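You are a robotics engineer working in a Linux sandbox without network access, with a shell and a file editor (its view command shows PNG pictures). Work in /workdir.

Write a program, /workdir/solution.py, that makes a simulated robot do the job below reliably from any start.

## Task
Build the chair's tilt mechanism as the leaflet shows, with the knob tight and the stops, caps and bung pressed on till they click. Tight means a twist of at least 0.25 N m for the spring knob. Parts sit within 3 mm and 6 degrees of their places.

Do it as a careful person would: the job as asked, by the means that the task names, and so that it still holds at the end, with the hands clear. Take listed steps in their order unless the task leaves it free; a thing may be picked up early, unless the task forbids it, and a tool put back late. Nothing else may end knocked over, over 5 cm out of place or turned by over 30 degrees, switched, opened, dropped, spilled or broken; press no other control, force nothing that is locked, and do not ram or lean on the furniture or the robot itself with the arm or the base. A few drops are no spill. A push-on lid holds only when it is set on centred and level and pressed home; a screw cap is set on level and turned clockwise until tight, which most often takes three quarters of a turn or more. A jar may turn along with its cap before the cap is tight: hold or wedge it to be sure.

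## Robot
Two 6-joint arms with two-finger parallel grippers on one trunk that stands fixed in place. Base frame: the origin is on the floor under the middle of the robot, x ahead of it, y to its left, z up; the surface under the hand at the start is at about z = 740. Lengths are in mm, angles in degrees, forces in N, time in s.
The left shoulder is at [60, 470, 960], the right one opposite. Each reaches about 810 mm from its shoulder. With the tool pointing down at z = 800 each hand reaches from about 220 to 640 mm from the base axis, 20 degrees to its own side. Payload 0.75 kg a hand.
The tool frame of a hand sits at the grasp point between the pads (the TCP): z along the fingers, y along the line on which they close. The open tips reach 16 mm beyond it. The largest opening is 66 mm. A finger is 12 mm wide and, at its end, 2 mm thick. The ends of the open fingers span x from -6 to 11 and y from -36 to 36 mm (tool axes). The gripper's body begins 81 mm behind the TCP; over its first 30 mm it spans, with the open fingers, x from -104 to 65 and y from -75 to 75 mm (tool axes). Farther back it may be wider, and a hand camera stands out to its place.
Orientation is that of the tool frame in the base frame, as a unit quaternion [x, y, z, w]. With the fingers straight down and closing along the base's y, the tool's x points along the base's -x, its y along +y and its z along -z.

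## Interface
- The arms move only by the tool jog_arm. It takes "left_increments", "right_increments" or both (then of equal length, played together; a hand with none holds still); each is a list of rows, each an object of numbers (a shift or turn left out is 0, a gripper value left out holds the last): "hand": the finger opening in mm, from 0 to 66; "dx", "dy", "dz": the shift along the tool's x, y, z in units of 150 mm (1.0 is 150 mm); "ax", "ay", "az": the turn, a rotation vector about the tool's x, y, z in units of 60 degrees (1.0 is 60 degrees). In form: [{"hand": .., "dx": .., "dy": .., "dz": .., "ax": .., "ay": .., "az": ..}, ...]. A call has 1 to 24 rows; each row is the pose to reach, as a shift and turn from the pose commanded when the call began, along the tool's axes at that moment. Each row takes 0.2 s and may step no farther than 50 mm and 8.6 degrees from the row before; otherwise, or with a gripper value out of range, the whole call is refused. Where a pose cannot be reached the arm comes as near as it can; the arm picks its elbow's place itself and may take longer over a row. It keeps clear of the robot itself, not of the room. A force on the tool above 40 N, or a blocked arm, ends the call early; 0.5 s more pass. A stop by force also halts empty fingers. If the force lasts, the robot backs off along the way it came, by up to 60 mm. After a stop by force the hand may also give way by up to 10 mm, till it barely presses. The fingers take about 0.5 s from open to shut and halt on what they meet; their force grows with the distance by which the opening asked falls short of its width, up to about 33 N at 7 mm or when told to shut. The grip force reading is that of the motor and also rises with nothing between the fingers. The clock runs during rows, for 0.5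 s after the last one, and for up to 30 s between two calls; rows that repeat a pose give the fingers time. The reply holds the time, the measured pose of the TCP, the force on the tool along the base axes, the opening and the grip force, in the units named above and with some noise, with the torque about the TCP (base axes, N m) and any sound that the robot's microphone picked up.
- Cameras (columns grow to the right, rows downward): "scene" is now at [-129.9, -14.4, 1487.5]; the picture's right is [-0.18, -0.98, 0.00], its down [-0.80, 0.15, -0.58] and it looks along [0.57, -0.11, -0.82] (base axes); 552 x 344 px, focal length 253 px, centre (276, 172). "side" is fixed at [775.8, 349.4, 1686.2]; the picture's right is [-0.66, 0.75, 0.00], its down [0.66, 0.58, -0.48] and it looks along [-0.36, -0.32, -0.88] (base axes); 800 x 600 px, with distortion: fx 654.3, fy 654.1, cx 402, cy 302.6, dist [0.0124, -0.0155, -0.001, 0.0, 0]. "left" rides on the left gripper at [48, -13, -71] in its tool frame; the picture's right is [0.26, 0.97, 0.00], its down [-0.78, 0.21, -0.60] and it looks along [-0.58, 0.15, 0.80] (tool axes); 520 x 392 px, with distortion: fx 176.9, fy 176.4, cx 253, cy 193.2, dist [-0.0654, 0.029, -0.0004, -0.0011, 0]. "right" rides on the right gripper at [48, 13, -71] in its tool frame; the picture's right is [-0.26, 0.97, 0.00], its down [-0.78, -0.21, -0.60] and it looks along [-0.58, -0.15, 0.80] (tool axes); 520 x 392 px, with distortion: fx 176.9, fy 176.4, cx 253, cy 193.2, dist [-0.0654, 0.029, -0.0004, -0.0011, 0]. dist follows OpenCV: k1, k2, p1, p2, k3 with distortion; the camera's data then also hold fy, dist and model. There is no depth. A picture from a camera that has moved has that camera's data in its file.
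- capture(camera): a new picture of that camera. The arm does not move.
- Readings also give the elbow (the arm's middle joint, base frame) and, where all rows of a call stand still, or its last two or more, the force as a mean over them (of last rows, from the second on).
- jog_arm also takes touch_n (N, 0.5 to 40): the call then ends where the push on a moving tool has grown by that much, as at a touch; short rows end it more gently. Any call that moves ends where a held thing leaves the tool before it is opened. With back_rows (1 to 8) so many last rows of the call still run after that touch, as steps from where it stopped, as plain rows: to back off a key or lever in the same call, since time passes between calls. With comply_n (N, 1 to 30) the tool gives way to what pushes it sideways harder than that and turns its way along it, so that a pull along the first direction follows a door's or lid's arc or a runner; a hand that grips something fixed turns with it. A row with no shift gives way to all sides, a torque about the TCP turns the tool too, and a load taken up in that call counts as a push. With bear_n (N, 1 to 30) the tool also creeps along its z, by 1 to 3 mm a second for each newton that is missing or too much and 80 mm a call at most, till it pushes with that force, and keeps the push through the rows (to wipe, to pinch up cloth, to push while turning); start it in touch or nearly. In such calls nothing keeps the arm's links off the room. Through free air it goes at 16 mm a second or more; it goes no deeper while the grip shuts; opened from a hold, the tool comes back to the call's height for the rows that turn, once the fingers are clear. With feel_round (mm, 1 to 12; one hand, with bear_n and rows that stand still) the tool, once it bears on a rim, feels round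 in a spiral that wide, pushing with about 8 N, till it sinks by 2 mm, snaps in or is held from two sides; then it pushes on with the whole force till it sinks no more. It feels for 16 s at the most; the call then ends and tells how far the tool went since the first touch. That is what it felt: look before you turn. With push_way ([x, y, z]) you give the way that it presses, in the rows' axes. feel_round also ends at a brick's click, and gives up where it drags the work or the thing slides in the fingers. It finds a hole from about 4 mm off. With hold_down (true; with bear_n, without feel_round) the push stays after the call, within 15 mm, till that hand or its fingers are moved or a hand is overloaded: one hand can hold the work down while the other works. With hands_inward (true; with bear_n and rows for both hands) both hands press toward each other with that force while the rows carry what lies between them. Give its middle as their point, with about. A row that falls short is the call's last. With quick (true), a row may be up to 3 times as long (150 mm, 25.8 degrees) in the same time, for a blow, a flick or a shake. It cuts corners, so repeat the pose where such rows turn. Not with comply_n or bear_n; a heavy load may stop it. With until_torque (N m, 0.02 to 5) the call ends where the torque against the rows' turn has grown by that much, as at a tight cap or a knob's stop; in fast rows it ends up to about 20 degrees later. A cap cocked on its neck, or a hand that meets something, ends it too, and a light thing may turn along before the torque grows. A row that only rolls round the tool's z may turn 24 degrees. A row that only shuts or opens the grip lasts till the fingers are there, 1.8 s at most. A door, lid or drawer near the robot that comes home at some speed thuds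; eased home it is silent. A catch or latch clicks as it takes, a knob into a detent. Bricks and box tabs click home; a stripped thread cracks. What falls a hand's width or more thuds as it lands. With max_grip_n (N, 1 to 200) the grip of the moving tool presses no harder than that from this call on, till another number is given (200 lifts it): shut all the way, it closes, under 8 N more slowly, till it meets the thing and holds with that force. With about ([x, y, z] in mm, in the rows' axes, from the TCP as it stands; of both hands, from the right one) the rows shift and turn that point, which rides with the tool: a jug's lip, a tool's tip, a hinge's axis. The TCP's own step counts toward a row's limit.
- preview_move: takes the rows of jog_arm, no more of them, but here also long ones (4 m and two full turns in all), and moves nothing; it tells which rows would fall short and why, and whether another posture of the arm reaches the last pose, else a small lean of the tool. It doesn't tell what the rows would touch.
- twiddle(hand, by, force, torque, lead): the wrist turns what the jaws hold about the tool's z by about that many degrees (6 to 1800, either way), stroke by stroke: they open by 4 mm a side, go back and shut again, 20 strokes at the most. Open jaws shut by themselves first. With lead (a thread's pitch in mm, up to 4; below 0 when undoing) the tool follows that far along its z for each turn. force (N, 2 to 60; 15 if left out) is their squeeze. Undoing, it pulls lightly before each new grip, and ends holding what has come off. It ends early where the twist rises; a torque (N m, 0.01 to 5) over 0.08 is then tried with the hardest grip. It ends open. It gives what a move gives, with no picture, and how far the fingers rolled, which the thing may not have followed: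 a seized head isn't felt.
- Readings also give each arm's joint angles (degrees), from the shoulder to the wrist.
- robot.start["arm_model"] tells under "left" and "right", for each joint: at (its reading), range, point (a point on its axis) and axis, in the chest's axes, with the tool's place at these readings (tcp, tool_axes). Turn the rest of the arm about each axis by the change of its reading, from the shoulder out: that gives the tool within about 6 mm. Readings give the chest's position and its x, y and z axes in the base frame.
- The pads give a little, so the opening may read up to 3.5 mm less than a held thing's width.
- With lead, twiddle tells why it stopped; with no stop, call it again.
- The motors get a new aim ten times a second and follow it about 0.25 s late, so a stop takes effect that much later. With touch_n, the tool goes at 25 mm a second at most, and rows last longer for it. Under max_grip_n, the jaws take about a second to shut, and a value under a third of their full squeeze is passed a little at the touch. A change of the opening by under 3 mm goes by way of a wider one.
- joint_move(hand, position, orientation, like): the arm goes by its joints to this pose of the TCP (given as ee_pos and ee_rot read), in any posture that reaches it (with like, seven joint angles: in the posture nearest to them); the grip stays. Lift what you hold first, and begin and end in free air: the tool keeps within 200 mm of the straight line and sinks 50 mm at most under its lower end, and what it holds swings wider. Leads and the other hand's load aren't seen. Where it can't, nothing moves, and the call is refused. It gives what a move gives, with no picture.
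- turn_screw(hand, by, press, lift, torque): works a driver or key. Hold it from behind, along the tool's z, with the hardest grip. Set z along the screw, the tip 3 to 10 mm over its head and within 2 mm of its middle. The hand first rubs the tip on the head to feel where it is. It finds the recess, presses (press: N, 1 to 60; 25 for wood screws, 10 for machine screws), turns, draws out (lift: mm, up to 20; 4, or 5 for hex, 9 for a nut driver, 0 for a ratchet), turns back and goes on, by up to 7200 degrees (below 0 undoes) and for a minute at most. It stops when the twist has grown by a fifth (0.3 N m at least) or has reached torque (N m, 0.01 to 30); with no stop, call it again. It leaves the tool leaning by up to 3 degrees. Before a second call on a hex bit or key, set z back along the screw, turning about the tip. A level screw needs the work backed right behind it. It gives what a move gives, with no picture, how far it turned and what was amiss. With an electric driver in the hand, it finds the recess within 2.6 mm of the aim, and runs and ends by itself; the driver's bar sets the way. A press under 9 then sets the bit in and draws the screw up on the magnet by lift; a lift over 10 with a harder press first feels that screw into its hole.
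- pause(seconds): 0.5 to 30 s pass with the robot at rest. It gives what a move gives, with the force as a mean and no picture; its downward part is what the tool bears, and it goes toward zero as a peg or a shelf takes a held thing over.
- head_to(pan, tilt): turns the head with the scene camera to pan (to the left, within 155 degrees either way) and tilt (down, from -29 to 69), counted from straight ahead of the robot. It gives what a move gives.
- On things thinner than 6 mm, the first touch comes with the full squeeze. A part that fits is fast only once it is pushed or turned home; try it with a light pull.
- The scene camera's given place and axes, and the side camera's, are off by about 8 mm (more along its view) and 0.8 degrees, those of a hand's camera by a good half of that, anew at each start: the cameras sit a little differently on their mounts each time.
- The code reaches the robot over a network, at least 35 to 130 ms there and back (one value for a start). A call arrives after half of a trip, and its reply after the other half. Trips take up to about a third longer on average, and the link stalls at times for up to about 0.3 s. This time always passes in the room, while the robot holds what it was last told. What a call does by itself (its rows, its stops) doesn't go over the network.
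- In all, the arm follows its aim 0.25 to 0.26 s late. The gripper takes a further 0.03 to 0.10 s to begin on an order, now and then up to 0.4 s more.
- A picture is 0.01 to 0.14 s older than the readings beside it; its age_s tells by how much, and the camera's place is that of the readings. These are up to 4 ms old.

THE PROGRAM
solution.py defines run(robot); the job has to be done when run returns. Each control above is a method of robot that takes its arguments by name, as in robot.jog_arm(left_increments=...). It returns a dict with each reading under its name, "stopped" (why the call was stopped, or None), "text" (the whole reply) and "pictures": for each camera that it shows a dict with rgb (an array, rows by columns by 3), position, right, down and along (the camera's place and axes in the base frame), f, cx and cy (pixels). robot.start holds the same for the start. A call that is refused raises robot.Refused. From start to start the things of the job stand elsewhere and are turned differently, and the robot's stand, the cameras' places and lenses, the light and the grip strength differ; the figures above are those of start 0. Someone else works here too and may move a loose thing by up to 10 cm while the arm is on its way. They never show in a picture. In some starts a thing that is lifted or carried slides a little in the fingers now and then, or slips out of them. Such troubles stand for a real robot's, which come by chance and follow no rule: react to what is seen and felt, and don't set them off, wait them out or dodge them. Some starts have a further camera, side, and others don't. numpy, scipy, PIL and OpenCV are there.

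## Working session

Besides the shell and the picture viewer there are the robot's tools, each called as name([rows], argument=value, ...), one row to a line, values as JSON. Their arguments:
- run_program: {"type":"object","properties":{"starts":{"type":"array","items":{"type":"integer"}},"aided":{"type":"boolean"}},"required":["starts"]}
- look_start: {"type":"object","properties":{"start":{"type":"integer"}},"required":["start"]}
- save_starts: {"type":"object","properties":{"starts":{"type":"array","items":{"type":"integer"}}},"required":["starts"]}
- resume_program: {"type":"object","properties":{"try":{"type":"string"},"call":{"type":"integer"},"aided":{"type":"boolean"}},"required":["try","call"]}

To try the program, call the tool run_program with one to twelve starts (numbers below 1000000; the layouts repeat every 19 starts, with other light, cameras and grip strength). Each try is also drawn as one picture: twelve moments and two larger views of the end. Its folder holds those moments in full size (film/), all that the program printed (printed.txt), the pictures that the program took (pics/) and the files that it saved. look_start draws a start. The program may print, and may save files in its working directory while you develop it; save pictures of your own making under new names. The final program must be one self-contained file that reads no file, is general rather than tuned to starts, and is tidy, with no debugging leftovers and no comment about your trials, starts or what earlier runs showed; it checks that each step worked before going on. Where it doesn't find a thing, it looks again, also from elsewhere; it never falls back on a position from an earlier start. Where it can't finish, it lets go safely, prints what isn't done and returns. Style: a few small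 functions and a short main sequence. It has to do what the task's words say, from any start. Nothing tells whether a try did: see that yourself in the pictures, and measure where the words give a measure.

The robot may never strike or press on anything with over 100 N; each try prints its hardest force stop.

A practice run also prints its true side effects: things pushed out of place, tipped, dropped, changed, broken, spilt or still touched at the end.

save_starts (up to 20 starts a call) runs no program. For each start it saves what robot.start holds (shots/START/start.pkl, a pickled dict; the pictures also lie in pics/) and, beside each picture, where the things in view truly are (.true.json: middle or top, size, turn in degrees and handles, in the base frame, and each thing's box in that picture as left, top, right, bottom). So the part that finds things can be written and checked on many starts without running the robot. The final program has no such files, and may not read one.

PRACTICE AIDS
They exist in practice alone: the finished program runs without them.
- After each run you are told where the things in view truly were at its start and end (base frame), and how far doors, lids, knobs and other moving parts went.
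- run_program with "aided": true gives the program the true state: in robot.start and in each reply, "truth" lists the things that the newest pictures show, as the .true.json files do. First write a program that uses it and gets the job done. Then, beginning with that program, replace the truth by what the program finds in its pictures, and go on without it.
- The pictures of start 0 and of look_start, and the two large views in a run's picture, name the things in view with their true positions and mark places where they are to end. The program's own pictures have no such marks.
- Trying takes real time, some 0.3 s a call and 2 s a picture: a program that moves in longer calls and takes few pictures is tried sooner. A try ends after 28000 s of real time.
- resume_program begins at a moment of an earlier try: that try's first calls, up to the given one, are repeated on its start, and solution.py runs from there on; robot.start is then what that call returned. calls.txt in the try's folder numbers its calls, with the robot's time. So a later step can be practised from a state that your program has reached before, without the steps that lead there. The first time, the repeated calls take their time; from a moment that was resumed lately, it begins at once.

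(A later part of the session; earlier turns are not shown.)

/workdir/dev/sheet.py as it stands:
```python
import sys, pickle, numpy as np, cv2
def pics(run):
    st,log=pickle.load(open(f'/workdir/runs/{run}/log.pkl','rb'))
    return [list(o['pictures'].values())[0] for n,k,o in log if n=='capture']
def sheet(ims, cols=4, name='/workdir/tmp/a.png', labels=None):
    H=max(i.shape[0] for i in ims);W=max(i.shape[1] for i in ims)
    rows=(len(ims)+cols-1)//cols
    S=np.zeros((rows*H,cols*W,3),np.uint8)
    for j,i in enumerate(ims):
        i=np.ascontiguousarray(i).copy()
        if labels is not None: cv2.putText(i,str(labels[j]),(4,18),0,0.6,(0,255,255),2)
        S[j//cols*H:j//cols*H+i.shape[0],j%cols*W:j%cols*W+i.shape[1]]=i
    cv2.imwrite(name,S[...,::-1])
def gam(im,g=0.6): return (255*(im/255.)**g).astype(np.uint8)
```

View /workdir/runs/051_start165/film.png

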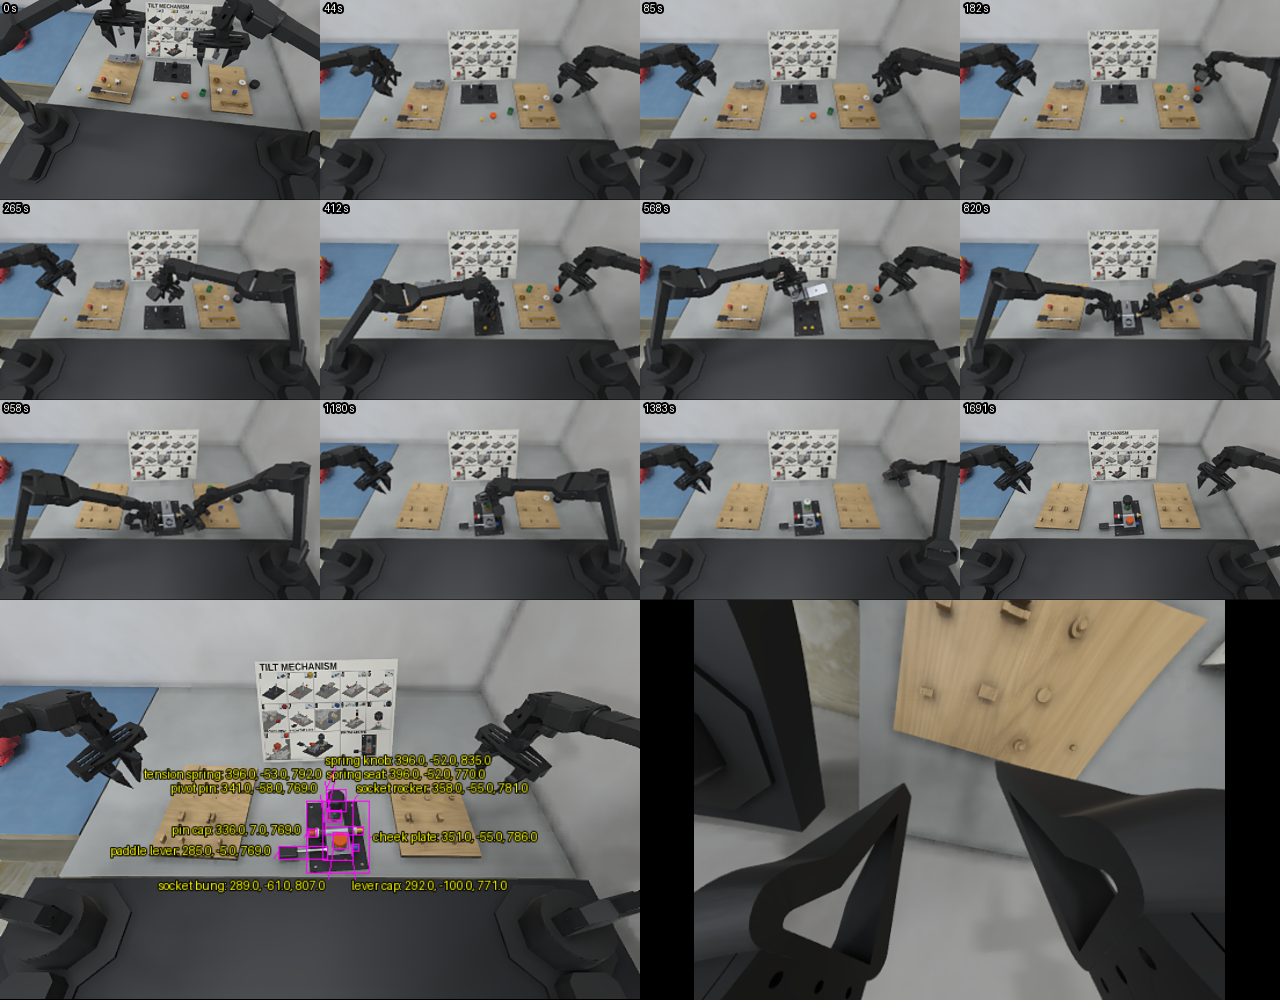

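View /workdir/runs/051_start169/film.png

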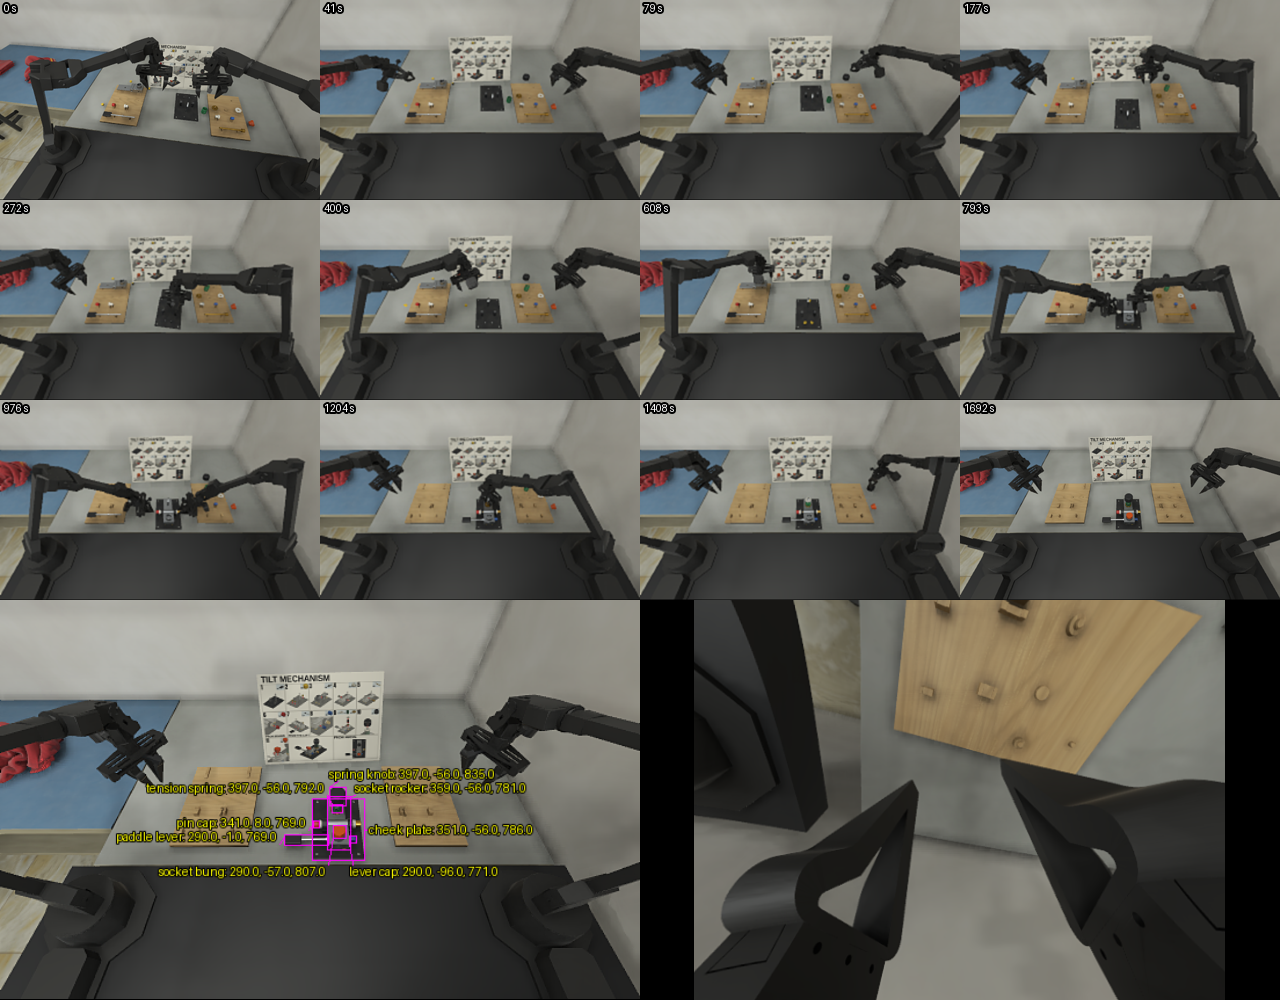

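run_program(starts=[172,173,174,176,178,182,183,31415,50001,123456,777777,999001])

```text
start 172: the program ran to its end; ended at 1403 s after 879 calls; force stops 0; side effects: none; picture: runs/052_start172/film.png
truly, at the start (base frame, mm): cheek plate middle [461.0, 63.0, 786.0], turned -142.0 degrees; socket rocker middle [617.0, 344.0, 785.0], turned -4.0 degrees; pivot bush middle [446.0, 333.0, 776.0], turned 86.0 degrees; pivot bush middle [430.0, -188.0, 776.0], turned 85.0 degrees; pivot pin middle [350.0, -251.0, 776.0], turned -24.0 degrees; paddle lever middle [373.0, 360.0, 776.0], turned -56.0 degrees; spring seat middle [505.0, -192.0, 766.0], turned -95.0 degrees; tension spring middle [618.0, -191.0, 774.0], turned 148.0 degrees; thrust washer middle [493.0, -333.0, 764.0], turned -95.0 degrees; tilt stop middle [620.0, 164.0, 746.0], turned 74.0 degrees; tilt stop middle [634.0, 540.0, 746.0], turned -11.0 degrees; tilt stop middle [513.0, 365.0, 758.0], turned 137.0 degrees; pin cap middle [452.0, 416.0, 776.0], turned 5.0 degrees; lever cap middle [423.0, -274.0, 776.0], turned 58.0 degrees; spring knob middle [599.0, -260.0, 768.0], turned 176.0 degrees; socket bung middle [415.0, -420.0, 752.0], turned 113.0 degrees
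truly, at the end (base frame, mm): cheek plate middle [398.0, -47.0, 786.0], turned -93.0 degrees; socket rocker middle [405.0, -47.0, 781.0], turned -91.0 degrees; pivot bush middle [390.0, -3.0, 770.0], turned 89.0 degrees; pivot bush middle [386.0, -89.0, 770.0], turned 0.0 degrees; pivot pin middle [388.0, -48.0, 769.0], turned 105.0 degrees; paddle lever middle [338.0, 11.0, 769.0], turned -90.0 degrees; spring seat middle [443.0, -48.0, 770.0], turned 161.0 degrees; tension spring middle [442.0, -48.0, 792.0], turned 100.0 degrees; thrust washer middle [443.0, -49.0, 816.0], turned 132.0 degrees; tilt stop middle [327.0, -24.0, 750.0], turned -19.0 degrees; tilt stop middle [487.0, -63.0, 750.0], turned -17.0 degrees; tilt stop middle [325.0, -62.0, 750.0], turned 148.0 degrees; pin cap middle [390.0, 17.0, 769.0], turned 153.0 degrees; lever cap middle [335.0, -85.0, 771.0], turned -60.0 degrees; spring knob middle [443.0, -49.0, 835.0], turned 67.0 degrees; socket bung middle [336.0, -45.0, 807.0], turned 154.0 degrees
The mechanism is built.

start 173: the program ran to its end; ended at 1687 s after 1046 calls; force stops 0; side effects: none; picture: runs/052_start173/film.png
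truly, at the start (base frame, mm): cheek plate middle [433.0, -100.0, 786.0], turned -81.0 degrees; socket rocker middle [565.0, 220.0, 785.0], turned 0.0 degrees; pivot bush middle [395.0, 198.0, 776.0], turned 90.0 degrees; pivot bush middle [395.0, -363.0, 776.0], turned 90.0 degrees; pivot pin middle [320.0, -433.0, 776.0], turned -26.0 degrees; paddle lever middle [320.0, 220.0, 776.0], turned -52.0 degrees; spring seat middle [470.0, -360.0, 766.0], turned -90.0 degrees; tension spring middle [552.0, -525.0, 774.0], turned -176.0 degrees; thrust washer middle [470.0, -502.0, 764.0], turned -90.0 degrees; tilt stop middle [432.0, 386.0, 746.0], turned -178.0 degrees; tilt stop middle [589.0, -75.0, 746.0], turned -127.0 degrees; tilt stop middle [632.0, 177.0, 746.0], turned -106.0 degrees; pin cap middle [395.0, 281.0, 776.0], turned 8.0 degrees; lever cap middle [395.0, -449.0, 776.0], turned 64.0 degrees; spring knob middle [563.0, -409.0, 768.0], turned 111.0 degrees; socket bung middle [315.0, -310.0, 752.0], turned -77.0 degrees
truly, at the end (base frame, mm): cheek plate middle [359.0, -122.0, 786.0], turned -91.0 degrees; socket rocker middle [366.0, -123.0, 781.0], turned -90.0 degrees; pivot bush middle [349.0, -79.0, 770.0], turned 84.0 degrees; pivot bush middle [349.0, -165.0, 770.0], turned -2.0 degrees; pivot pin middle [349.0, -124.0, 769.0], turned 54.0 degrees; paddle lever middle [298.0, -67.0, 769.0], turned -86.0 degrees; spring seat middle [404.0, -123.0, 770.0], turned -8.0 degrees; tension spring middle [405.0, -123.0, 792.0], turned 180.0 degrees; thrust washer middle [405.0, -123.0, 816.0], turned -60.0 degrees; tilt stop middle [449.0, -136.0, 750.0], turned -111.0 degrees; tilt stop middle [287.0, -102.0, 750.0], turned 9.0 degrees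; tilt stop middle [287.0, -140.0, 750.0], turned -134.0 degrees; pin cap middle [350.0, -59.0, 769.0], turned 60.0 degrees; lever cap middle [297.0, -162.0, 771.0], turned -149.0 degrees; spring knob middle [405.0, -123.0, 835.0], turned -97.0 degrees; socket bung middle [297.0, -123.0, 807.0], turned 67.0 degrees
Trouble: the way to the stop is blocked
Trouble: the right arm was stopped: stopped in row 8 (right hand): the held thing left the tool; the commanded pose is now the measured one
The mechanism is built.

start 174: the program ran to its end; ended at 1409 s after 931 calls; force stops 0; side effects: none; picture: runs/052_start174/film.png
truly, at the start (base frame, mm): cheek plate middle [442.0, 25.0, 786.0], turned -61.0 degrees; socket rocker middle [547.0, 388.0, 785.0], turned 3.0 degrees; pivot bush middle [378.0, 358.0, 776.0], turned 93.0 degrees; pivot bush middle [398.0, -211.0, 776.0], turned 91.0 degrees; pivot pin middle [324.0, -281.0, 776.0], turned -22.0 degrees; paddle lever middle [302.0, 376.0, 776.0], turned -49.0 degrees; spring seat middle [473.0, -207.0, 766.0], turned -89.0 degrees; tension spring middle [571.0, -412.0, 762.0], turned -60.0 degrees; thrust washer middle [474.0, -349.0, 764.0], turned -89.0 degrees; tilt stop middle [427.0, 348.0, 758.0], turned -82.0 degrees; tilt stop middle [518.0, 199.0, 746.0], turned -58.0 degrees; tilt stop middle [474.0, 180.0, 746.0], turned -1.0 degrees; pin cap middle [374.0, 441.0, 776.0], turned 11.0 degrees; lever cap middle [399.0, -297.0, 776.0], turned 63.0 degrees; spring knob middle [438.0, -146.0, 762.0], turned -86.0 degrees; socket bung middle [582.0, -196.0, 764.0], turned 45.0 degrees
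truly, at the end (base frame, mm): cheek plate middle [359.0, -63.0, 786.0], turned -87.0 degrees; socket rocker middle [366.0, -63.0, 781.0], turned -85.0 degrees; pivot bush middle [346.0, -21.0, 770.0], turned 79.0 degrees; pivot bush middle [352.0, -107.0, 770.0], turned 44.0 degrees; pivot pin middle [349.0, -66.0, 769.0], turned 25.0 degrees; paddle lever middle [294.0, -12.0, 769.0], turned -83.0 degrees; spring seat middle [404.0, -61.0, 770.0], turned 93.0 degrees; tension spring middle [403.0, -61.0, 792.0], turned 3.0 degrees; thrust washer middle [404.0, -61.0, 816.0], turned -132.0 degrees; tilt stop middle [449.0, -70.0, 750.0], turned -32.0 degrees; tilt stop middle [288.0, -86.0, 750.0], turned -161.0 degrees; tilt stop middle [286.0, -48.0, 750.0], turned -163.0 degrees; pin cap middle [345.0, 0.0, 769.0], turned 6.0 degrees; lever cap middle [300.0, -108.0, 771.0], turned -139.0 degrees; spring knob middle [405.0, -61.0, 835.0], turned -142.0 degrees; socket bung middle [297.0, -68.0, 807.0], turned -152.0 degrees
The mechanism is built.

start 176: the program ran to its end; ended at 2443 s after 1576 calls; force stops 0; side effects: none; picture: runs/052_start176/film.png
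truly, at the start (base frame, mm): cheek plate middle [415.0, -112.0, 786.0], turned -86.0 degrees; socket rocker middle [536.0, 319.0, 785.0], turned 3.0 degrees; pivot bush middle [367.0, 287.0, 776.0], turned 93.0 degrees; pivot bush middle [395.0, -263.0, 776.0], turned 90.0 degrees; pivot pin middle [320.0, -333.0, 776.0], turned -25.0 degrees; paddle lever middle [291.0, 305.0, 776.0], turned -49.0 degrees; spring seat middle [470.0, -260.0, 766.0], turned -90.0 degrees; tension spring middle [591.0, -208.0, 762.0], turned -7.0 degrees; thrust washer middle [470.0, -402.0, 764.0], turned -90.0 degrees; tilt stop middle [410.0, 510.0, 746.0], turned -140.0 degrees; tilt stop middle [400.0, 234.0, 758.0], turned -132.0 degrees; tilt stop middle [521.0, 100.0, 746.0], turned 112.0 degrees; pin cap middle [363.0, 370.0, 776.0], turned 12.0 degrees; lever cap middle [395.0, -349.0, 776.0], turned 63.0 degrees; spring knob middle [633.0, -354.0, 756.0], turned -12.0 degrees; socket bung middle [423.0, -490.0, 752.0], turned -147.0 degrees
truly, at the end (base frame, mm): cheek plate middle [351.0, -58.0, 786.0], turned -86.0 degrees; socket rocker middle [359.0, -58.0, 781.0], turned -85.0 degrees; pivot bush middle [339.0, -16.0, 770.0], turned 102.0 degrees; pivot bush middle [345.0, -102.0, 770.0], turned 4.0 degrees; pivot pin middle [342.0, -61.0, 769.0], turned 58.0 degrees; paddle lever middle [286.0, -8.0, 769.0], turned -83.0 degrees; spring seat middle [397.0, -55.0, 770.0], turned 138.0 degrees; tension spring middle [397.0, -55.0, 792.0], turned 42.0 degrees; thrust washer middle [397.0, -56.0, 816.0], turned 154.0 degrees; tilt stop middle [442.0, -64.0, 750.0], turned -27.0 degrees; tilt stop middle [281.0, -82.0, 750.0], turned -69.0 degrees; tilt stop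 middle [278.0, -44.0, 750.0], turned 23.0 degrees; pin cap middle [337.0, 4.0, 769.0], turned 16.0 degrees; lever cap middle [293.0, -103.0, 771.0], turned -120.0 degrees; spring knob middle [397.0, -55.0, 835.0], turned -108.0 degrees; socket bung middle [290.0, -64.0, 807.0], turned -49.0 degrees
Trouble: the lever does not go in
Trouble: the lever does not go in
Trouble: the lever does not go in
The mechanism is built.

start 178: the program ran to its end; ended at 1543 s after 1004 calls; force stops 0; side effects: none; picture: runs/052_start178/film.png
truly, at the start (base frame, mm): cheek plate middle [420.0, -124.0, 786.0], turned -97.0 degrees; socket rocker middle [595.0, 330.0, 785.0], turned -14.0 degrees; pivot bush middle [425.0, 350.0, 776.0], turned 76.0 degrees; pivot bush middle [395.0, -263.0, 776.0], turned 90.0 degrees; pivot pin middle [320.0, -333.0, 776.0], turned -25.0 degrees; paddle lever middle [357.0, 390.0, 776.0], turned -66.0 degrees; spring seat middle [470.0, -260.0, 766.0], turned -90.0 degrees; tension spring middle [574.0, -145.0, 762.0], turned -77.0 degrees; thrust washer middle [470.0, -402.0, 764.0], turned -90.0 degrees; tilt stop middle [457.0, 126.0, 746.0], turned -165.0 degrees; tilt stop middle [554.0, 160.0, 746.0], turned -78.0 degrees; tilt stop middle [271.0, 191.0, 746.0], turned -156.0 degrees; pin cap middle [445.0, 431.0, 776.0], turned -6.0 degrees; lever cap middle [395.0, -349.0, 776.0], turned 63.0 degrees; spring knob middle [486.0, -464.0, 756.0], turned -162.0 degrees; socket bung middle [412.0, -449.0, 752.0], turned 49.0 degrees
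truly, at the end (base frame, mm): cheek plate middle [352.0, -63.0, 786.0], turned -99.0 degrees; socket rocker middle [360.0, -65.0, 781.0], turned -98.0 degrees; pivot bush middle [349.0, -19.0, 770.0], turned 8.0 degrees; pivot bush middle [336.0, -104.0, 770.0], turned 172.0 degrees; pivot pin middle [342.0, -64.0, 769.0], turned -8.0 degrees; paddle lever middle [300.0, 0.0, 769.0], turned -95.0 degrees; spring seat middle [398.0, -69.0, 770.0], turned 141.0 degrees; tension spring middle [398.0, -69.0, 792.0], turned 169.0 degrees; thrust washer middle [397.0, -70.0, 816.0], turned -65.0 degrees; tilt stop middle [278.0, -71.0, 750.0], turned 157.0 degrees; tilt stop middle [439.0, -88.0, 750.0], turned -26.0 degrees; tilt stop middle [284.0, -34.0, 750.0], turned 65.0 degrees; pin cap middle [352.0, 1.0, 769.0], turned -8.0 degrees; lever cap middle [285.0, -94.0, 771.0], turned 175.0 degrees; spring knob middle [398.0, -70.0, 835.0], turned -16.0 degrees; socket bung middle [291.0, -55.0, 807.0], turned -168.0 degrees
Trouble: the right arm was stopped: stopped in row 11 (right hand): the held thing left the tool; the commanded pose is now the measured one
The mechanism is built.

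start 182: the program ran to its end; ended at 1496 s after 983 calls; force stops 0; side effects: none; picture: runs/052_start182/film.png
truly, at the start (base frame, mm): cheek plate middle [508.0, -51.0, 786.0], turned -105.0 degrees; socket rocker middle [603.0, 284.0, 785.0], turned 1.0 degrees; pivot bush middle [434.0, 258.0, 776.0], turned 91.0 degrees; pivot bush middle [445.0, -313.0, 776.0], turned 90.0 degrees; pivot pin middle [370.0, -383.0, 776.0], turned -25.0 degrees; paddle lever middle [358.0, 279.0, 776.0], turned -51.0 degrees; spring seat middle [520.0, -310.0, 766.0], turned -90.0 degrees; tension spring middle [348.0, -161.0, 762.0], turned 133.0 degrees; thrust washer middle [520.0, -452.0, 764.0], turned -90.0 degrees; tilt stop middle [411.0, 119.0, 746.0], turned 93.0 degrees; tilt stop middle [465.0, 203.0, 758.0], turned -102.0 degrees; tilt stop middle [482.0, 129.0, 746.0], turned 29.0 degrees; pin cap middle [432.0, 341.0, 776.0], turned 9.0 degrees; lever cap middle [445.0, -399.0, 776.0], turned 63.0 degrees; spring knob middle [574.0, -238.0, 756.0], turned 67.0 degrees; socket bung middle [674.0, -365.0, 752.0], turned -88.0 degrees
truly, at the end (base frame, mm): cheek plate middle [410.0, -108.0, 786.0], turned -91.0 degrees; socket rocker middle [418.0, -108.0, 781.0], turned -90.0 degrees; pivot bush middle [401.0, -65.0, 770.0], turned 95.0 degrees; pivot bush middle [400.0, -151.0, 770.0], turned -133.0 degrees; pivot pin middle [401.0, -110.0, 769.0], turned 73.0 degrees; paddle lever middle [350.0, -52.0, 769.0], turned -88.0 degrees; spring seat middle [457.0, -109.0, 770.0], turned 133.0 degrees; tension spring middle [457.0, -108.0, 792.0], turned -3.0 degrees; thrust washer middle [457.0, -109.0, 816.0], turned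 73.0 degrees; tilt stop middle [339.0, -88.0, 750.0], turned -89.0 degrees; tilt stop middle [500.0, -122.0, 750.0], turned 15.0 degrees; tilt stop middle [338.0, -126.0, 750.0], turned -92.0 degrees; pin cap middle [401.0, -44.0, 769.0], turned 33.0 degrees; lever cap middle [348.0, -148.0, 771.0], turned -133.0 degrees; spring knob middle [456.0, -109.0, 835.0], turned -52.0 degrees; socket bung middle [349.0, -108.0, 807.0], turned -90.0 degrees
The mechanism is built.

start 183: the program ran to its end; ended at 2588 s after 1704 calls; force stops 0; side effects: none; picture: runs/052_start183/film.png
truly, at the start (base frame, mm): cheek plate middle [379.0, -93.0, 786.0], turned -86.0 degrees; socket rocker middle [519.0, 291.0, 785.0], turned -1.0 degrees; pivot bush middle [348.0, 270.0, 776.0], turned 89.0 degrees; pivot bush middle [345.0, -313.0, 776.0], turned 90.0 degrees; pivot pin middle [270.0, -383.0, 776.0], turned -25.0 degrees; paddle lever middle [274.0, 293.0, 776.0], turned -53.0 degrees; spring seat middle [420.0, -310.0, 766.0], turned -90.0 degrees; tension spring middle [455.0, -518.0, 762.0], turned 151.0 degrees; thrust washer middle [420.0, -452.0, 764.0], turned -90.0 degrees; tilt stop middle [440.0, 113.0, 746.0], turned 147.0 degrees; tilt stop middle [306.0, 308.0, 758.0], turned 54.0 degrees; pin cap middle [349.0, 353.0, 776.0], turned 8.0 degrees; lever cap middle [345.0, -399.0, 776.0], turned 63.0 degrees; spring knob middle [590.0, -366.0, 756.0], turned -141.0 degrees; socket bung middle [317.0, -235.0, 752.0], turned 57.0 degrees; spring board middle [390.0, -380.0, 757.0], turned -90.0 degrees
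truly, at the end (base frame, mm): cheek plate middle [379.0, -76.0, 786.0], turned -86.0 degrees; socket rocker middle [386.0, -76.0, 781.0], turned -85.0 degrees; pivot bush middle [366.0, -34.0, 770.0], turned 97.0 degrees; pivot bush middle [372.0, -120.0, 770.0], turned 2.0 degrees; pivot pin middle [369.0, -79.0, 769.0], turned 107.0 degrees; paddle lever middle [313.0, -26.0, 769.0], turned -84.0 degrees; spring seat middle [424.0, -74.0, 770.0], turned 94.0 degrees; tension spring middle [424.0, -73.0, 792.0], turned 155.0 degrees; thrust washer middle [424.0, -74.0, 816.0], turned -71.0 degrees; tilt stop middle [306.0, -62.0, 750.0], turned 157.0 degrees; tilt stop middle [469.0, -83.0, 750.0], turned -133.0 degrees; pin cap middle [364.0, -14.0, 769.0], turned 161.0 degrees; lever cap middle [320.0, -121.0, 771.0], turned -143.0 degrees; spring knob middle [425.0, -73.0, 835.0], turned -110.0 degrees; socket bung middle [317.0, -82.0, 807.0], turned -177.0 degrees; spring board middle [390.0, -380.0, 757.0], turned -90.0 degrees
Trouble: the lever does not go home
Trouble: the lever does not go in
The mechanism is built.

start 31415: the program ran to its end; ended at 1609 s after 992 calls; force stops 0; side effects: none; picture: runs/052_start31415/film.png
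truly, at the start (base frame, mm): cheek plate middle [425.0, 63.0, 786.0], turned -178.0 degrees; socket rocker middle [589.0, 337.0, 785.0], turned -1.0 degrees; pivot bush middle [419.0, 317.0, 776.0], turned 89.0 degrees; pivot bush middle [441.0, -257.0, 776.0], turned 87.0 degrees; pivot pin middle [363.0, -323.0, 776.0], turned -27.0 degrees; paddle lever middle [344.0, 340.0, 776.0], turned -53.0 degrees; spring seat middle [516.0, -258.0, 766.0], turned -93.0 degrees; tension spring middle [356.0, -175.0, 762.0], turned -73.0 degrees; thrust washer middle [509.0, -400.0, 764.0], turned -93.0 degrees; tilt stop middle [678.0, 364.0, 746.0], turned 54.0 degrees; tilt stop middle [673.0, 243.0, 746.0], turned 64.0 degrees; tilt stop middle [390.0, 363.0, 758.0], turned 11.0 degrees; pin cap middle [420.0, 400.0, 776.0], turned 8.0 degrees; lever cap middle [437.0, -343.0, 776.0], turned 60.0 degrees; spring knob middle [439.0, -130.0, 756.0], turned 49.0 degrees; socket bung middle [620.0, -232.0, 764.0], turned 129.0 degrees
truly, at the end (base frame, mm): cheek plate middle [408.0, -113.0, 786.0], turned -91.0 degrees; socket rocker middle [415.0, -113.0, 781.0], turned -89.0 degrees; pivot bush middle [399.0, -70.0, 770.0], turned 97.0 degrees; pivot bush middle [398.0, -155.0, 770.0], turned 150.0 degrees; pivot pin middle [398.0, -115.0, 769.0], turned 52.0 degrees; paddle lever middle [347.0, -58.0, 769.0], turned -87.0 degrees; spring seat middle [454.0, -113.0, 770.0], turned 165.0 degrees; tension spring middle [454.0, -112.0, 792.0], turned -133.0 degrees; thrust washer middle [454.0, -113.0, 816.0], turned -121.0 degrees; tilt stop middle [498.0, -125.0, 750.0], turned 25.0 degrees; tilt stop middle [336.0, -131.0, 750.0], turned 3.0 degrees; tilt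 stop middle [336.0, -93.0, 750.0], turned 57.0 degrees; pin cap middle [398.0, -49.0, 769.0], turned 157.0 degrees; lever cap middle [346.0, -153.0, 771.0], turned -103.0 degrees; spring knob middle [454.0, -113.0, 835.0], turned 70.0 degrees; socket bung middle [347.0, -114.0, 807.0], turned 100.0 degrees
The mechanism is built.

start 50001: the program ran to its end; ended at 2666 s after 1761 calls; force stops 1, the hardest at 46 N; side effects: none; picture: runs/052_start50001/film.png
truly, at the start (base frame, mm): cheek plate middle [379.0, -93.0, 786.0], turned -85.0 degrees; socket rocker middle [519.0, 291.0, 785.0], turned -1.0 degrees; pivot bush middle [348.0, 270.0, 776.0], turned 89.0 degrees; pivot bush middle [345.0, -313.0, 776.0], turned 90.0 degrees; pivot pin middle [270.0, -382.0, 776.0], turned -25.0 degrees; paddle lever middle [274.0, 293.0, 776.0], turned -53.0 degrees; spring seat middle [420.0, -310.0, 766.0], turned -90.0 degrees; tension spring middle [455.0, -518.0, 762.0], turned 152.0 degrees; thrust washer middle [420.0, -452.0, 764.0], turned -90.0 degrees; tilt stop middle [440.0, 113.0, 746.0], turned 147.0 degrees; tilt stop middle [306.0, 308.0, 758.0], turned 54.0 degrees; tilt stop middle [548.0, -110.0, 746.0], turned 100.0 degrees; pin cap middle [349.0, 353.0, 776.0], turned 8.0 degrees; lever cap middle [345.0, -399.0, 776.0], turned 63.0 degrees; spring knob middle [590.0, -366.0, 756.0], turned -141.0 degrees; socket bung middle [317.0, -235.0, 752.0], turned 57.0 degrees
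truly, at the end (base frame, mm): cheek plate middle [376.0, -78.0, 786.0], turned -87.0 degrees; socket rocker middle [383.0, -78.0, 781.0], turned -86.0 degrees; pivot bush middle [364.0, -36.0, 770.0], turned 96.0 degrees; pivot bush middle [369.0, -121.0, 770.0], turned 9.0 degrees; pivot pin middle [367.0, -80.0, 769.0], turned -177.0 degrees; paddle lever middle [311.0, -27.0, 769.0], turned -85.0 degrees; spring seat middle [421.0, -76.0, 770.0], turned -101.0 degrees; tension spring middle [421.0, -76.0, 792.0], turned -161.0 degrees; thrust washer middle [422.0, -75.0, 816.0], turned 77.0 degrees; tilt stop middle [303.0, -62.0, 750.0], turned -134.0 degrees; tilt stop middle [467.0, -86.0, 750.0], turned -139.0 degrees; tilt stop middle [305.0, -100.0, 750.0], turned -165.0 degrees; pin cap middle [363.0, -15.0, 769.0], turned -179.0 degrees; lever cap middle [317.0, -122.0, 771.0], turned -49.0 degrees; spring knob middle [422.0, -76.0, 835.0], turned -111.0 degrees; socket bung middle [315.0, -83.0, 807.0], turned 74.0 degrees
Trouble: the bung is not where it was
Trouble: the lever does not go home
Trouble: the left arm was stopped: stopped in row 6 (left hand): the held thing left the tool; the commanded pose is now the measured one
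Trouble: the lever does not go home
Trouble: the left arm was stopped: stopped in row 17 (left hand): the force on the tool passed its limit at 46 N (the readings are from after the stop); the commanded pose is now the measured one
Trouble: the right arm was stopped: stopped in row 8 (right hand): the held thing left the tool; the commanded pose is now the measured one
The mechanism is built.

start 123456: the program ran to its end; ended at 1483 s after 969 calls; force stops 0; side effects: none; picture: runs/052_start123456/film.png
truly, at the start (base frame, mm): cheek plate middle [516.0, -8.0, 786.0], turned 1.0 degrees; socket rocker middle [559.0, 299.0, 785.0], turned -3.0 degrees; pivot bush middle [388.0, 286.0, 776.0], turned 87.0 degrees; pivot bush middle [395.0, -263.0, 776.0], turned 90.0 degrees; pivot pin middle [320.0, -333.0, 776.0], turned -25.0 degrees; paddle lever middle [315.0, 312.0, 776.0], turned -55.0 degrees; spring seat middle [470.0, -260.0, 766.0], turned -90.0 degrees; tension spring middle [375.0, -180.0, 762.0], turned -137.0 degrees; thrust washer middle [470.0, -402.0, 764.0], turned -90.0 degrees; tilt stop middle [362.0, 333.0, 758.0], turned -64.0 degrees; tilt stop middle [330.0, 496.0, 746.0], turned -94.0 degrees; tilt stop middle [332.0, -22.0, 746.0], turned 136.0 degrees; pin cap middle [393.0, 369.0, 776.0], turned 5.0 degrees; lever cap middle [395.0, -349.0, 776.0], turned 63.0 degrees; spring knob middle [473.0, -475.0, 756.0], turned 48.0 degrees; socket bung middle [350.0, -85.0, 752.0], turned -123.0 degrees
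truly, at the end (base frame, mm): cheek plate middle [356.0, -62.0, 786.0], turned -84.0 degrees; socket rocker middle [364.0, -62.0, 781.0], turned -83.0 degrees; pivot bush middle [342.0, -21.0, 770.0], turned 97.0 degrees; pivot bush middle [351.0, -106.0, 770.0], turned 0.0 degrees; pivot pin middle [347.0, -65.0, 769.0], turned 91.0 degrees; paddle lever middle [289.0, -14.0, 769.0], turned -81.0 degrees; spring seat middle [402.0, -59.0, 770.0], turned -175.0 degrees; tension spring middle [401.0, -59.0, 792.0], turned 18.0 degrees; thrust washer middle [402.0, -58.0, 816.0], turned 35.0 degrees; tilt stop middle [287.0, -88.0, 750.0], turned 80.0 degrees; tilt stop middle [447.0, -65.0, 750.0], turned 16.0 degrees; tilt stop middle [283.0, -50.0, 750.0], turned 140.0 degrees; pin cap middle [340.0, 0.0, 769.0], turned 166.0 degrees; lever cap middle [299.0, -109.0, 771.0], turned -108.0 degrees; spring knob middle [402.0, -58.0, 835.0], turned -90.0 degrees; socket bung middle [295.0, -70.0, 807.0], turned -87.0 degrees
Trouble: the plate is not to be seen
The mechanism is built.

start 777777: the program ran to its end; ended at 1427 s after 922 calls; force stops 0; side effects: none; picture: runs/052_start777777/film.png
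truly, at the start (base frame, mm): cheek plate middle [379.0, -93.0, 786.0], turned -86.0 degrees; socket rocker middle [519.0, 291.0, 785.0], turned -1.0 degrees; pivot bush middle [348.0, 270.0, 776.0], turned 89.0 degrees; pivot bush middle [345.0, -313.0, 776.0], turned 90.0 degrees; pivot pin middle [270.0, -383.0, 776.0], turned -25.0 degrees; paddle lever middle [274.0, 293.0, 776.0], turned -53.0 degrees; spring seat middle [420.0, -310.0, 766.0], turned -90.0 degrees; tension spring middle [455.0, -518.0, 762.0], turned 151.0 degrees; thrust washer middle [420.0, -452.0, 764.0], turned -90.0 degrees; tilt stop middle [440.0, 113.0, 746.0], turned 147.0 degrees; tilt stop middle [306.0, 308.0, 758.0], turned 54.0 degrees; pin cap middle [349.0, 353.0, 776.0], turned 8.0 degrees; lever cap middle [345.0, -399.0, 776.0], turned 63.0 degrees; spring knob middle [590.0, -366.0, 756.0], turned -141.0 degrees; socket bung middle [317.0, -235.0, 752.0], turned 57.0 degrees; lever board middle [394.0, 292.0, 757.0], turned -91.0 degrees
truly, at the end (base frame, mm): cheek plate middle [369.0, -74.0, 786.0], turned -86.0 degrees; socket rocker middle [376.0, -73.0, 781.0], turned -85.0 degrees; pivot bush middle [356.0, -32.0, 770.0], turned 98.0 degrees; pivot bush middle [363.0, -117.0, 770.0], turned 174.0 degrees; pivot pin middle [360.0, -76.0, 769.0], turned 59.0 degrees; paddle lever middle [303.0, -24.0, 769.0], turned -83.0 degrees; spring seat middle [415.0, -71.0, 770.0], turned -160.0 degrees; tension spring middle [415.0, -71.0, 792.0], turned 20.0 degrees; thrust washer middle [415.0, -71.0, 816.0], turned 94.0 degrees; tilt stop middle [460.0, -79.0, 750.0], turned -152.0 degrees; pin cap middle [354.0, -11.0, 769.0], turned 5.0 degrees; lever cap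 middle [311.0, -119.0, 771.0], turned -41.0 degrees; spring knob middle [415.0, -70.0, 835.0], turned -108.0 degrees; socket bung middle [308.0, -80.0, 807.0], turned 48.0 degrees; spring board middle [390.0, -380.0, 757.0], turned -90.0 degrees; lever board middle [394.0, 292.0, 757.0], turned -91.0 degrees
The mechanism is built.

start 999001: the program ran to its end; ended at 1904 s after 1228 calls; force stops 0; side effects: none; picture: runs/052_start999001/film.png
truly, at the start (base frame, mm): cheek plate middle [520.0, -39.0, 786.0], turned 151.0 degrees; socket rocker middle [615.0, 270.0, 785.0], turned 0.0 degrees; pivot bush middle [445.0, 248.0, 776.0], turned 90.0 degrees; pivot bush middle [414.0, -308.0, 776.0], turned 88.0 degrees; pivot pin middle [337.0, -375.0, 776.0], turned -25.0 degrees; paddle lever middle [370.0, 270.0, 776.0], turned -52.0 degrees; spring seat middle [489.0, -307.0, 766.0], turned -92.0 degrees; tension spring middle [324.0, -524.0, 755.0], turned -177.0 degrees; thrust washer middle [485.0, -449.0, 764.0], turned -92.0 degrees; tilt stop middle [496.0, 266.0, 758.0], turned 14.0 degrees; tilt stop middle [424.0, 177.0, 758.0], turned -50.0 degrees; tilt stop middle [530.0, 132.0, 746.0], turned -143.0 degrees; pin cap middle [445.0, 331.0, 776.0], turned 8.0 degrees; lever cap middle [411.0, -394.0, 776.0], turned 61.0 degrees; spring knob middle [570.0, -261.0, 764.0], turned 2.0 degrees; socket bung middle [435.0, -251.0, 752.0], turned -88.0 degrees
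truly, at the end (base frame, mm): cheek plate middle [376.0, -91.0, 786.0], turned -90.0 degrees; socket rocker middle [383.0, -91.0, 781.0], turned -89.0 degrees; pivot bush middle [366.0, -48.0, 770.0], turned 88.0 degrees; pivot bush middle [366.0, -134.0, 770.0], turned 0.0 degrees; pivot pin middle [366.0, -93.0, 769.0], turned 88.0 degrees; paddle lever middle [314.0, -36.0, 769.0], turned -88.0 degrees; spring seat middle [422.0, -92.0, 770.0], turned 70.0 degrees; tension spring middle [421.0, -93.0, 792.0], turned -170.0 degrees; thrust washer middle [423.0, -91.0, 816.0], turned -164.0 degrees; tilt stop middle [466.0, -104.0, 750.0], turned 122.0 degrees; tilt stop middle [304.0, -72.0, 750.0], turned 88.0 degrees; tilt stop middle [304.0, -110.0, 750.0], turned -145.0 degrees; pin cap middle [366.0, -28.0, 769.0], turned 147.0 degrees; lever cap middle [314.0, -132.0, 771.0], turned -158.0 degrees; spring knob middle [422.0, -91.0, 835.0], turned -52.0 degrees; socket bung middle [314.0, -92.0, 807.0], turned 17.0 degrees
The mechanism is built.
```

```bash
cd /workdir; cmp solution.py sol_051.py && echo "final file unchanged"; python - <<'E'
import sys,glob,os;sys.path.append('dev')
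import cv2,numpy as np
from PIL import Image
from sheet import sheet
ims=[];labs=[]
for run in ('052_start183','052_start777777'):
    caps=[l.split() for l in open(f'runs/{run}/calls.txt') if 'capture' in l]
    pics=sorted((p for p in glob.glob(f'runs/{run}/pics/*.png') if not os.path.basename(p).startswith('000_')),key=lambda p:int(os.path.basename(p).split('_')[0]))
    best=[]
    for p,c in zip(pics,caps):
        if not 280<float(c[1])<750: continue
        im=np.array(Image.open(p).convert('RGB'));h=cv2.cvtColor(im,cv2.COLOR_RGB2HSV)
        m=((h[...,0]>20)&(h[...,0]<34)&(h[...,1]>165)&(h[...,2]>70)).astype(np.uint8)
        n,lab,st,_=cv2.connectedComponentsWithStats(m);dark=h[...,2]<110;k=0
        for i in range(1,n):
            ring=cv2.dilate((lab==i).astype(np.uint8),np.ones((13,13)))>cv2.dilate((lab==i).astype(np.uint8),np.ones((5,5)))
            k+=st[i,4]>25 and dark[ring].mean()>0.6
        best.append((k,float(c[1]),p))
    best.sort(reverse=True)
    for k,t,p in best[:3]:
        im=np.array(Image.open(p).convert('RGB'));ims.append((255*(im/255)**.7).astype(np.uint8));labs.append('%s %ds'%(run[9:],t))
sheet(ims,3,labels=labs)
E
```

```text
final file unchanged
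```

View /workdir/tmp/a.png

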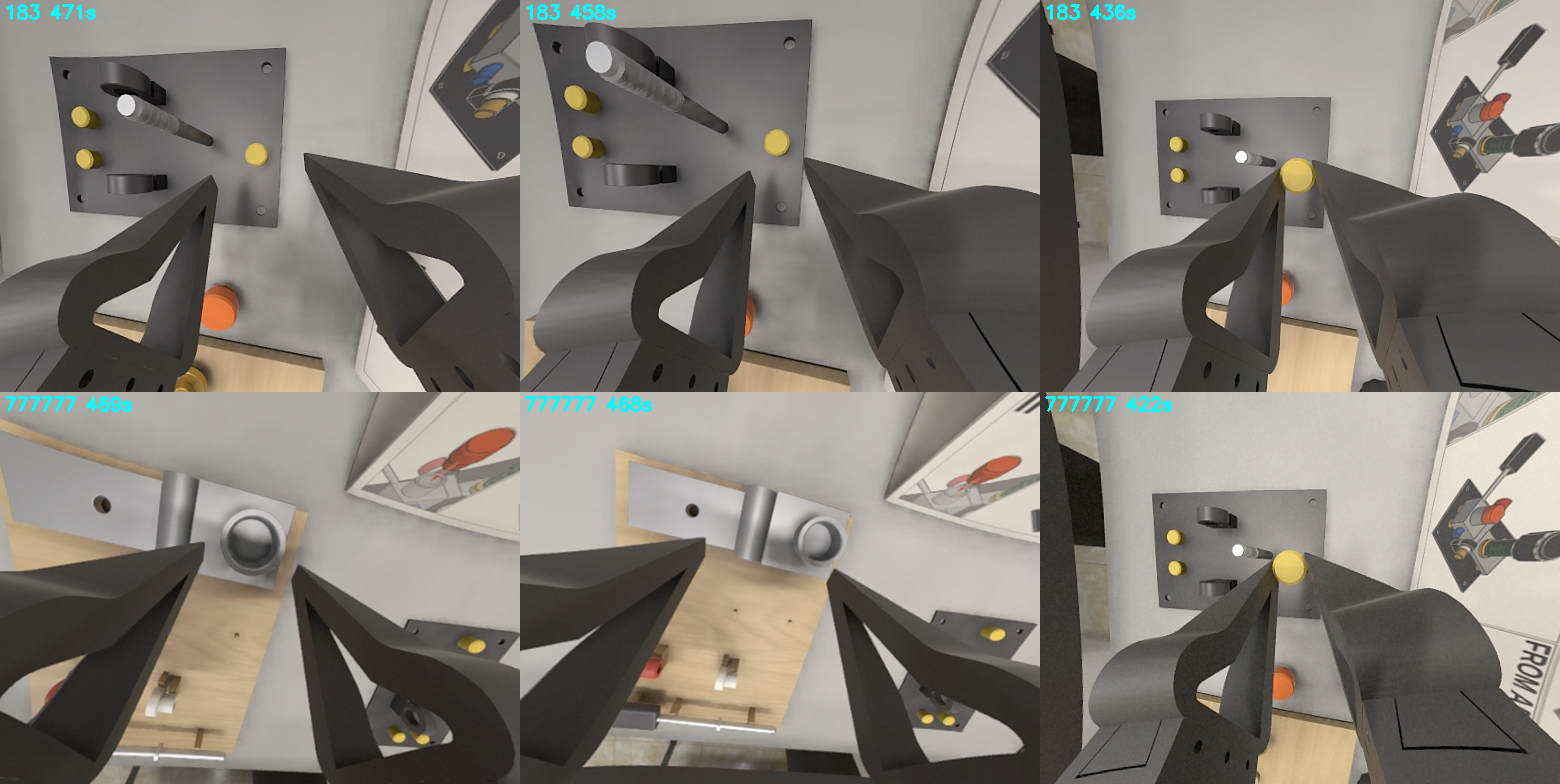

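View /workdir/runs/052_start50001/film.png

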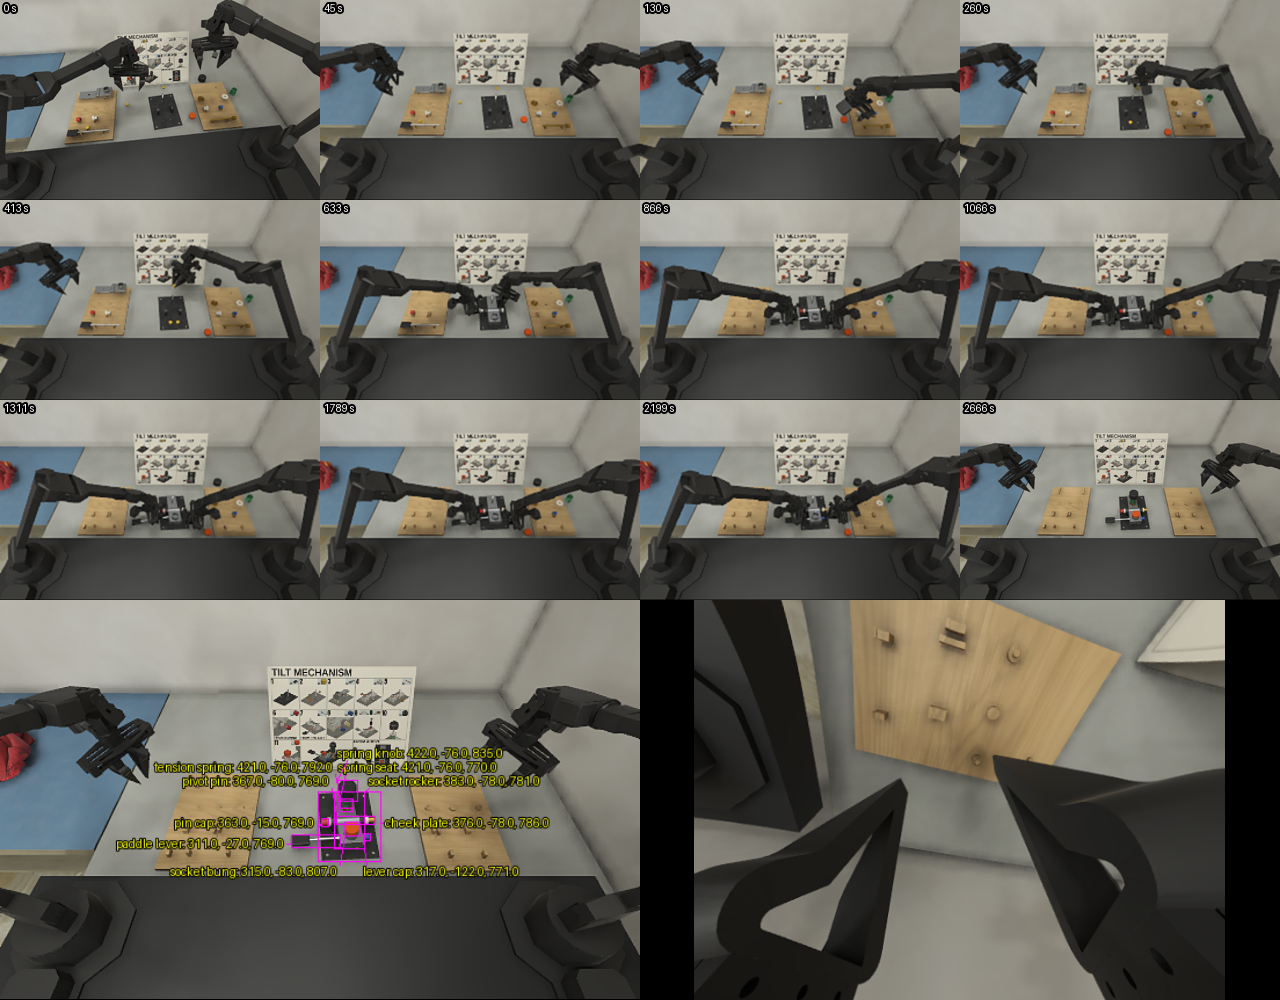

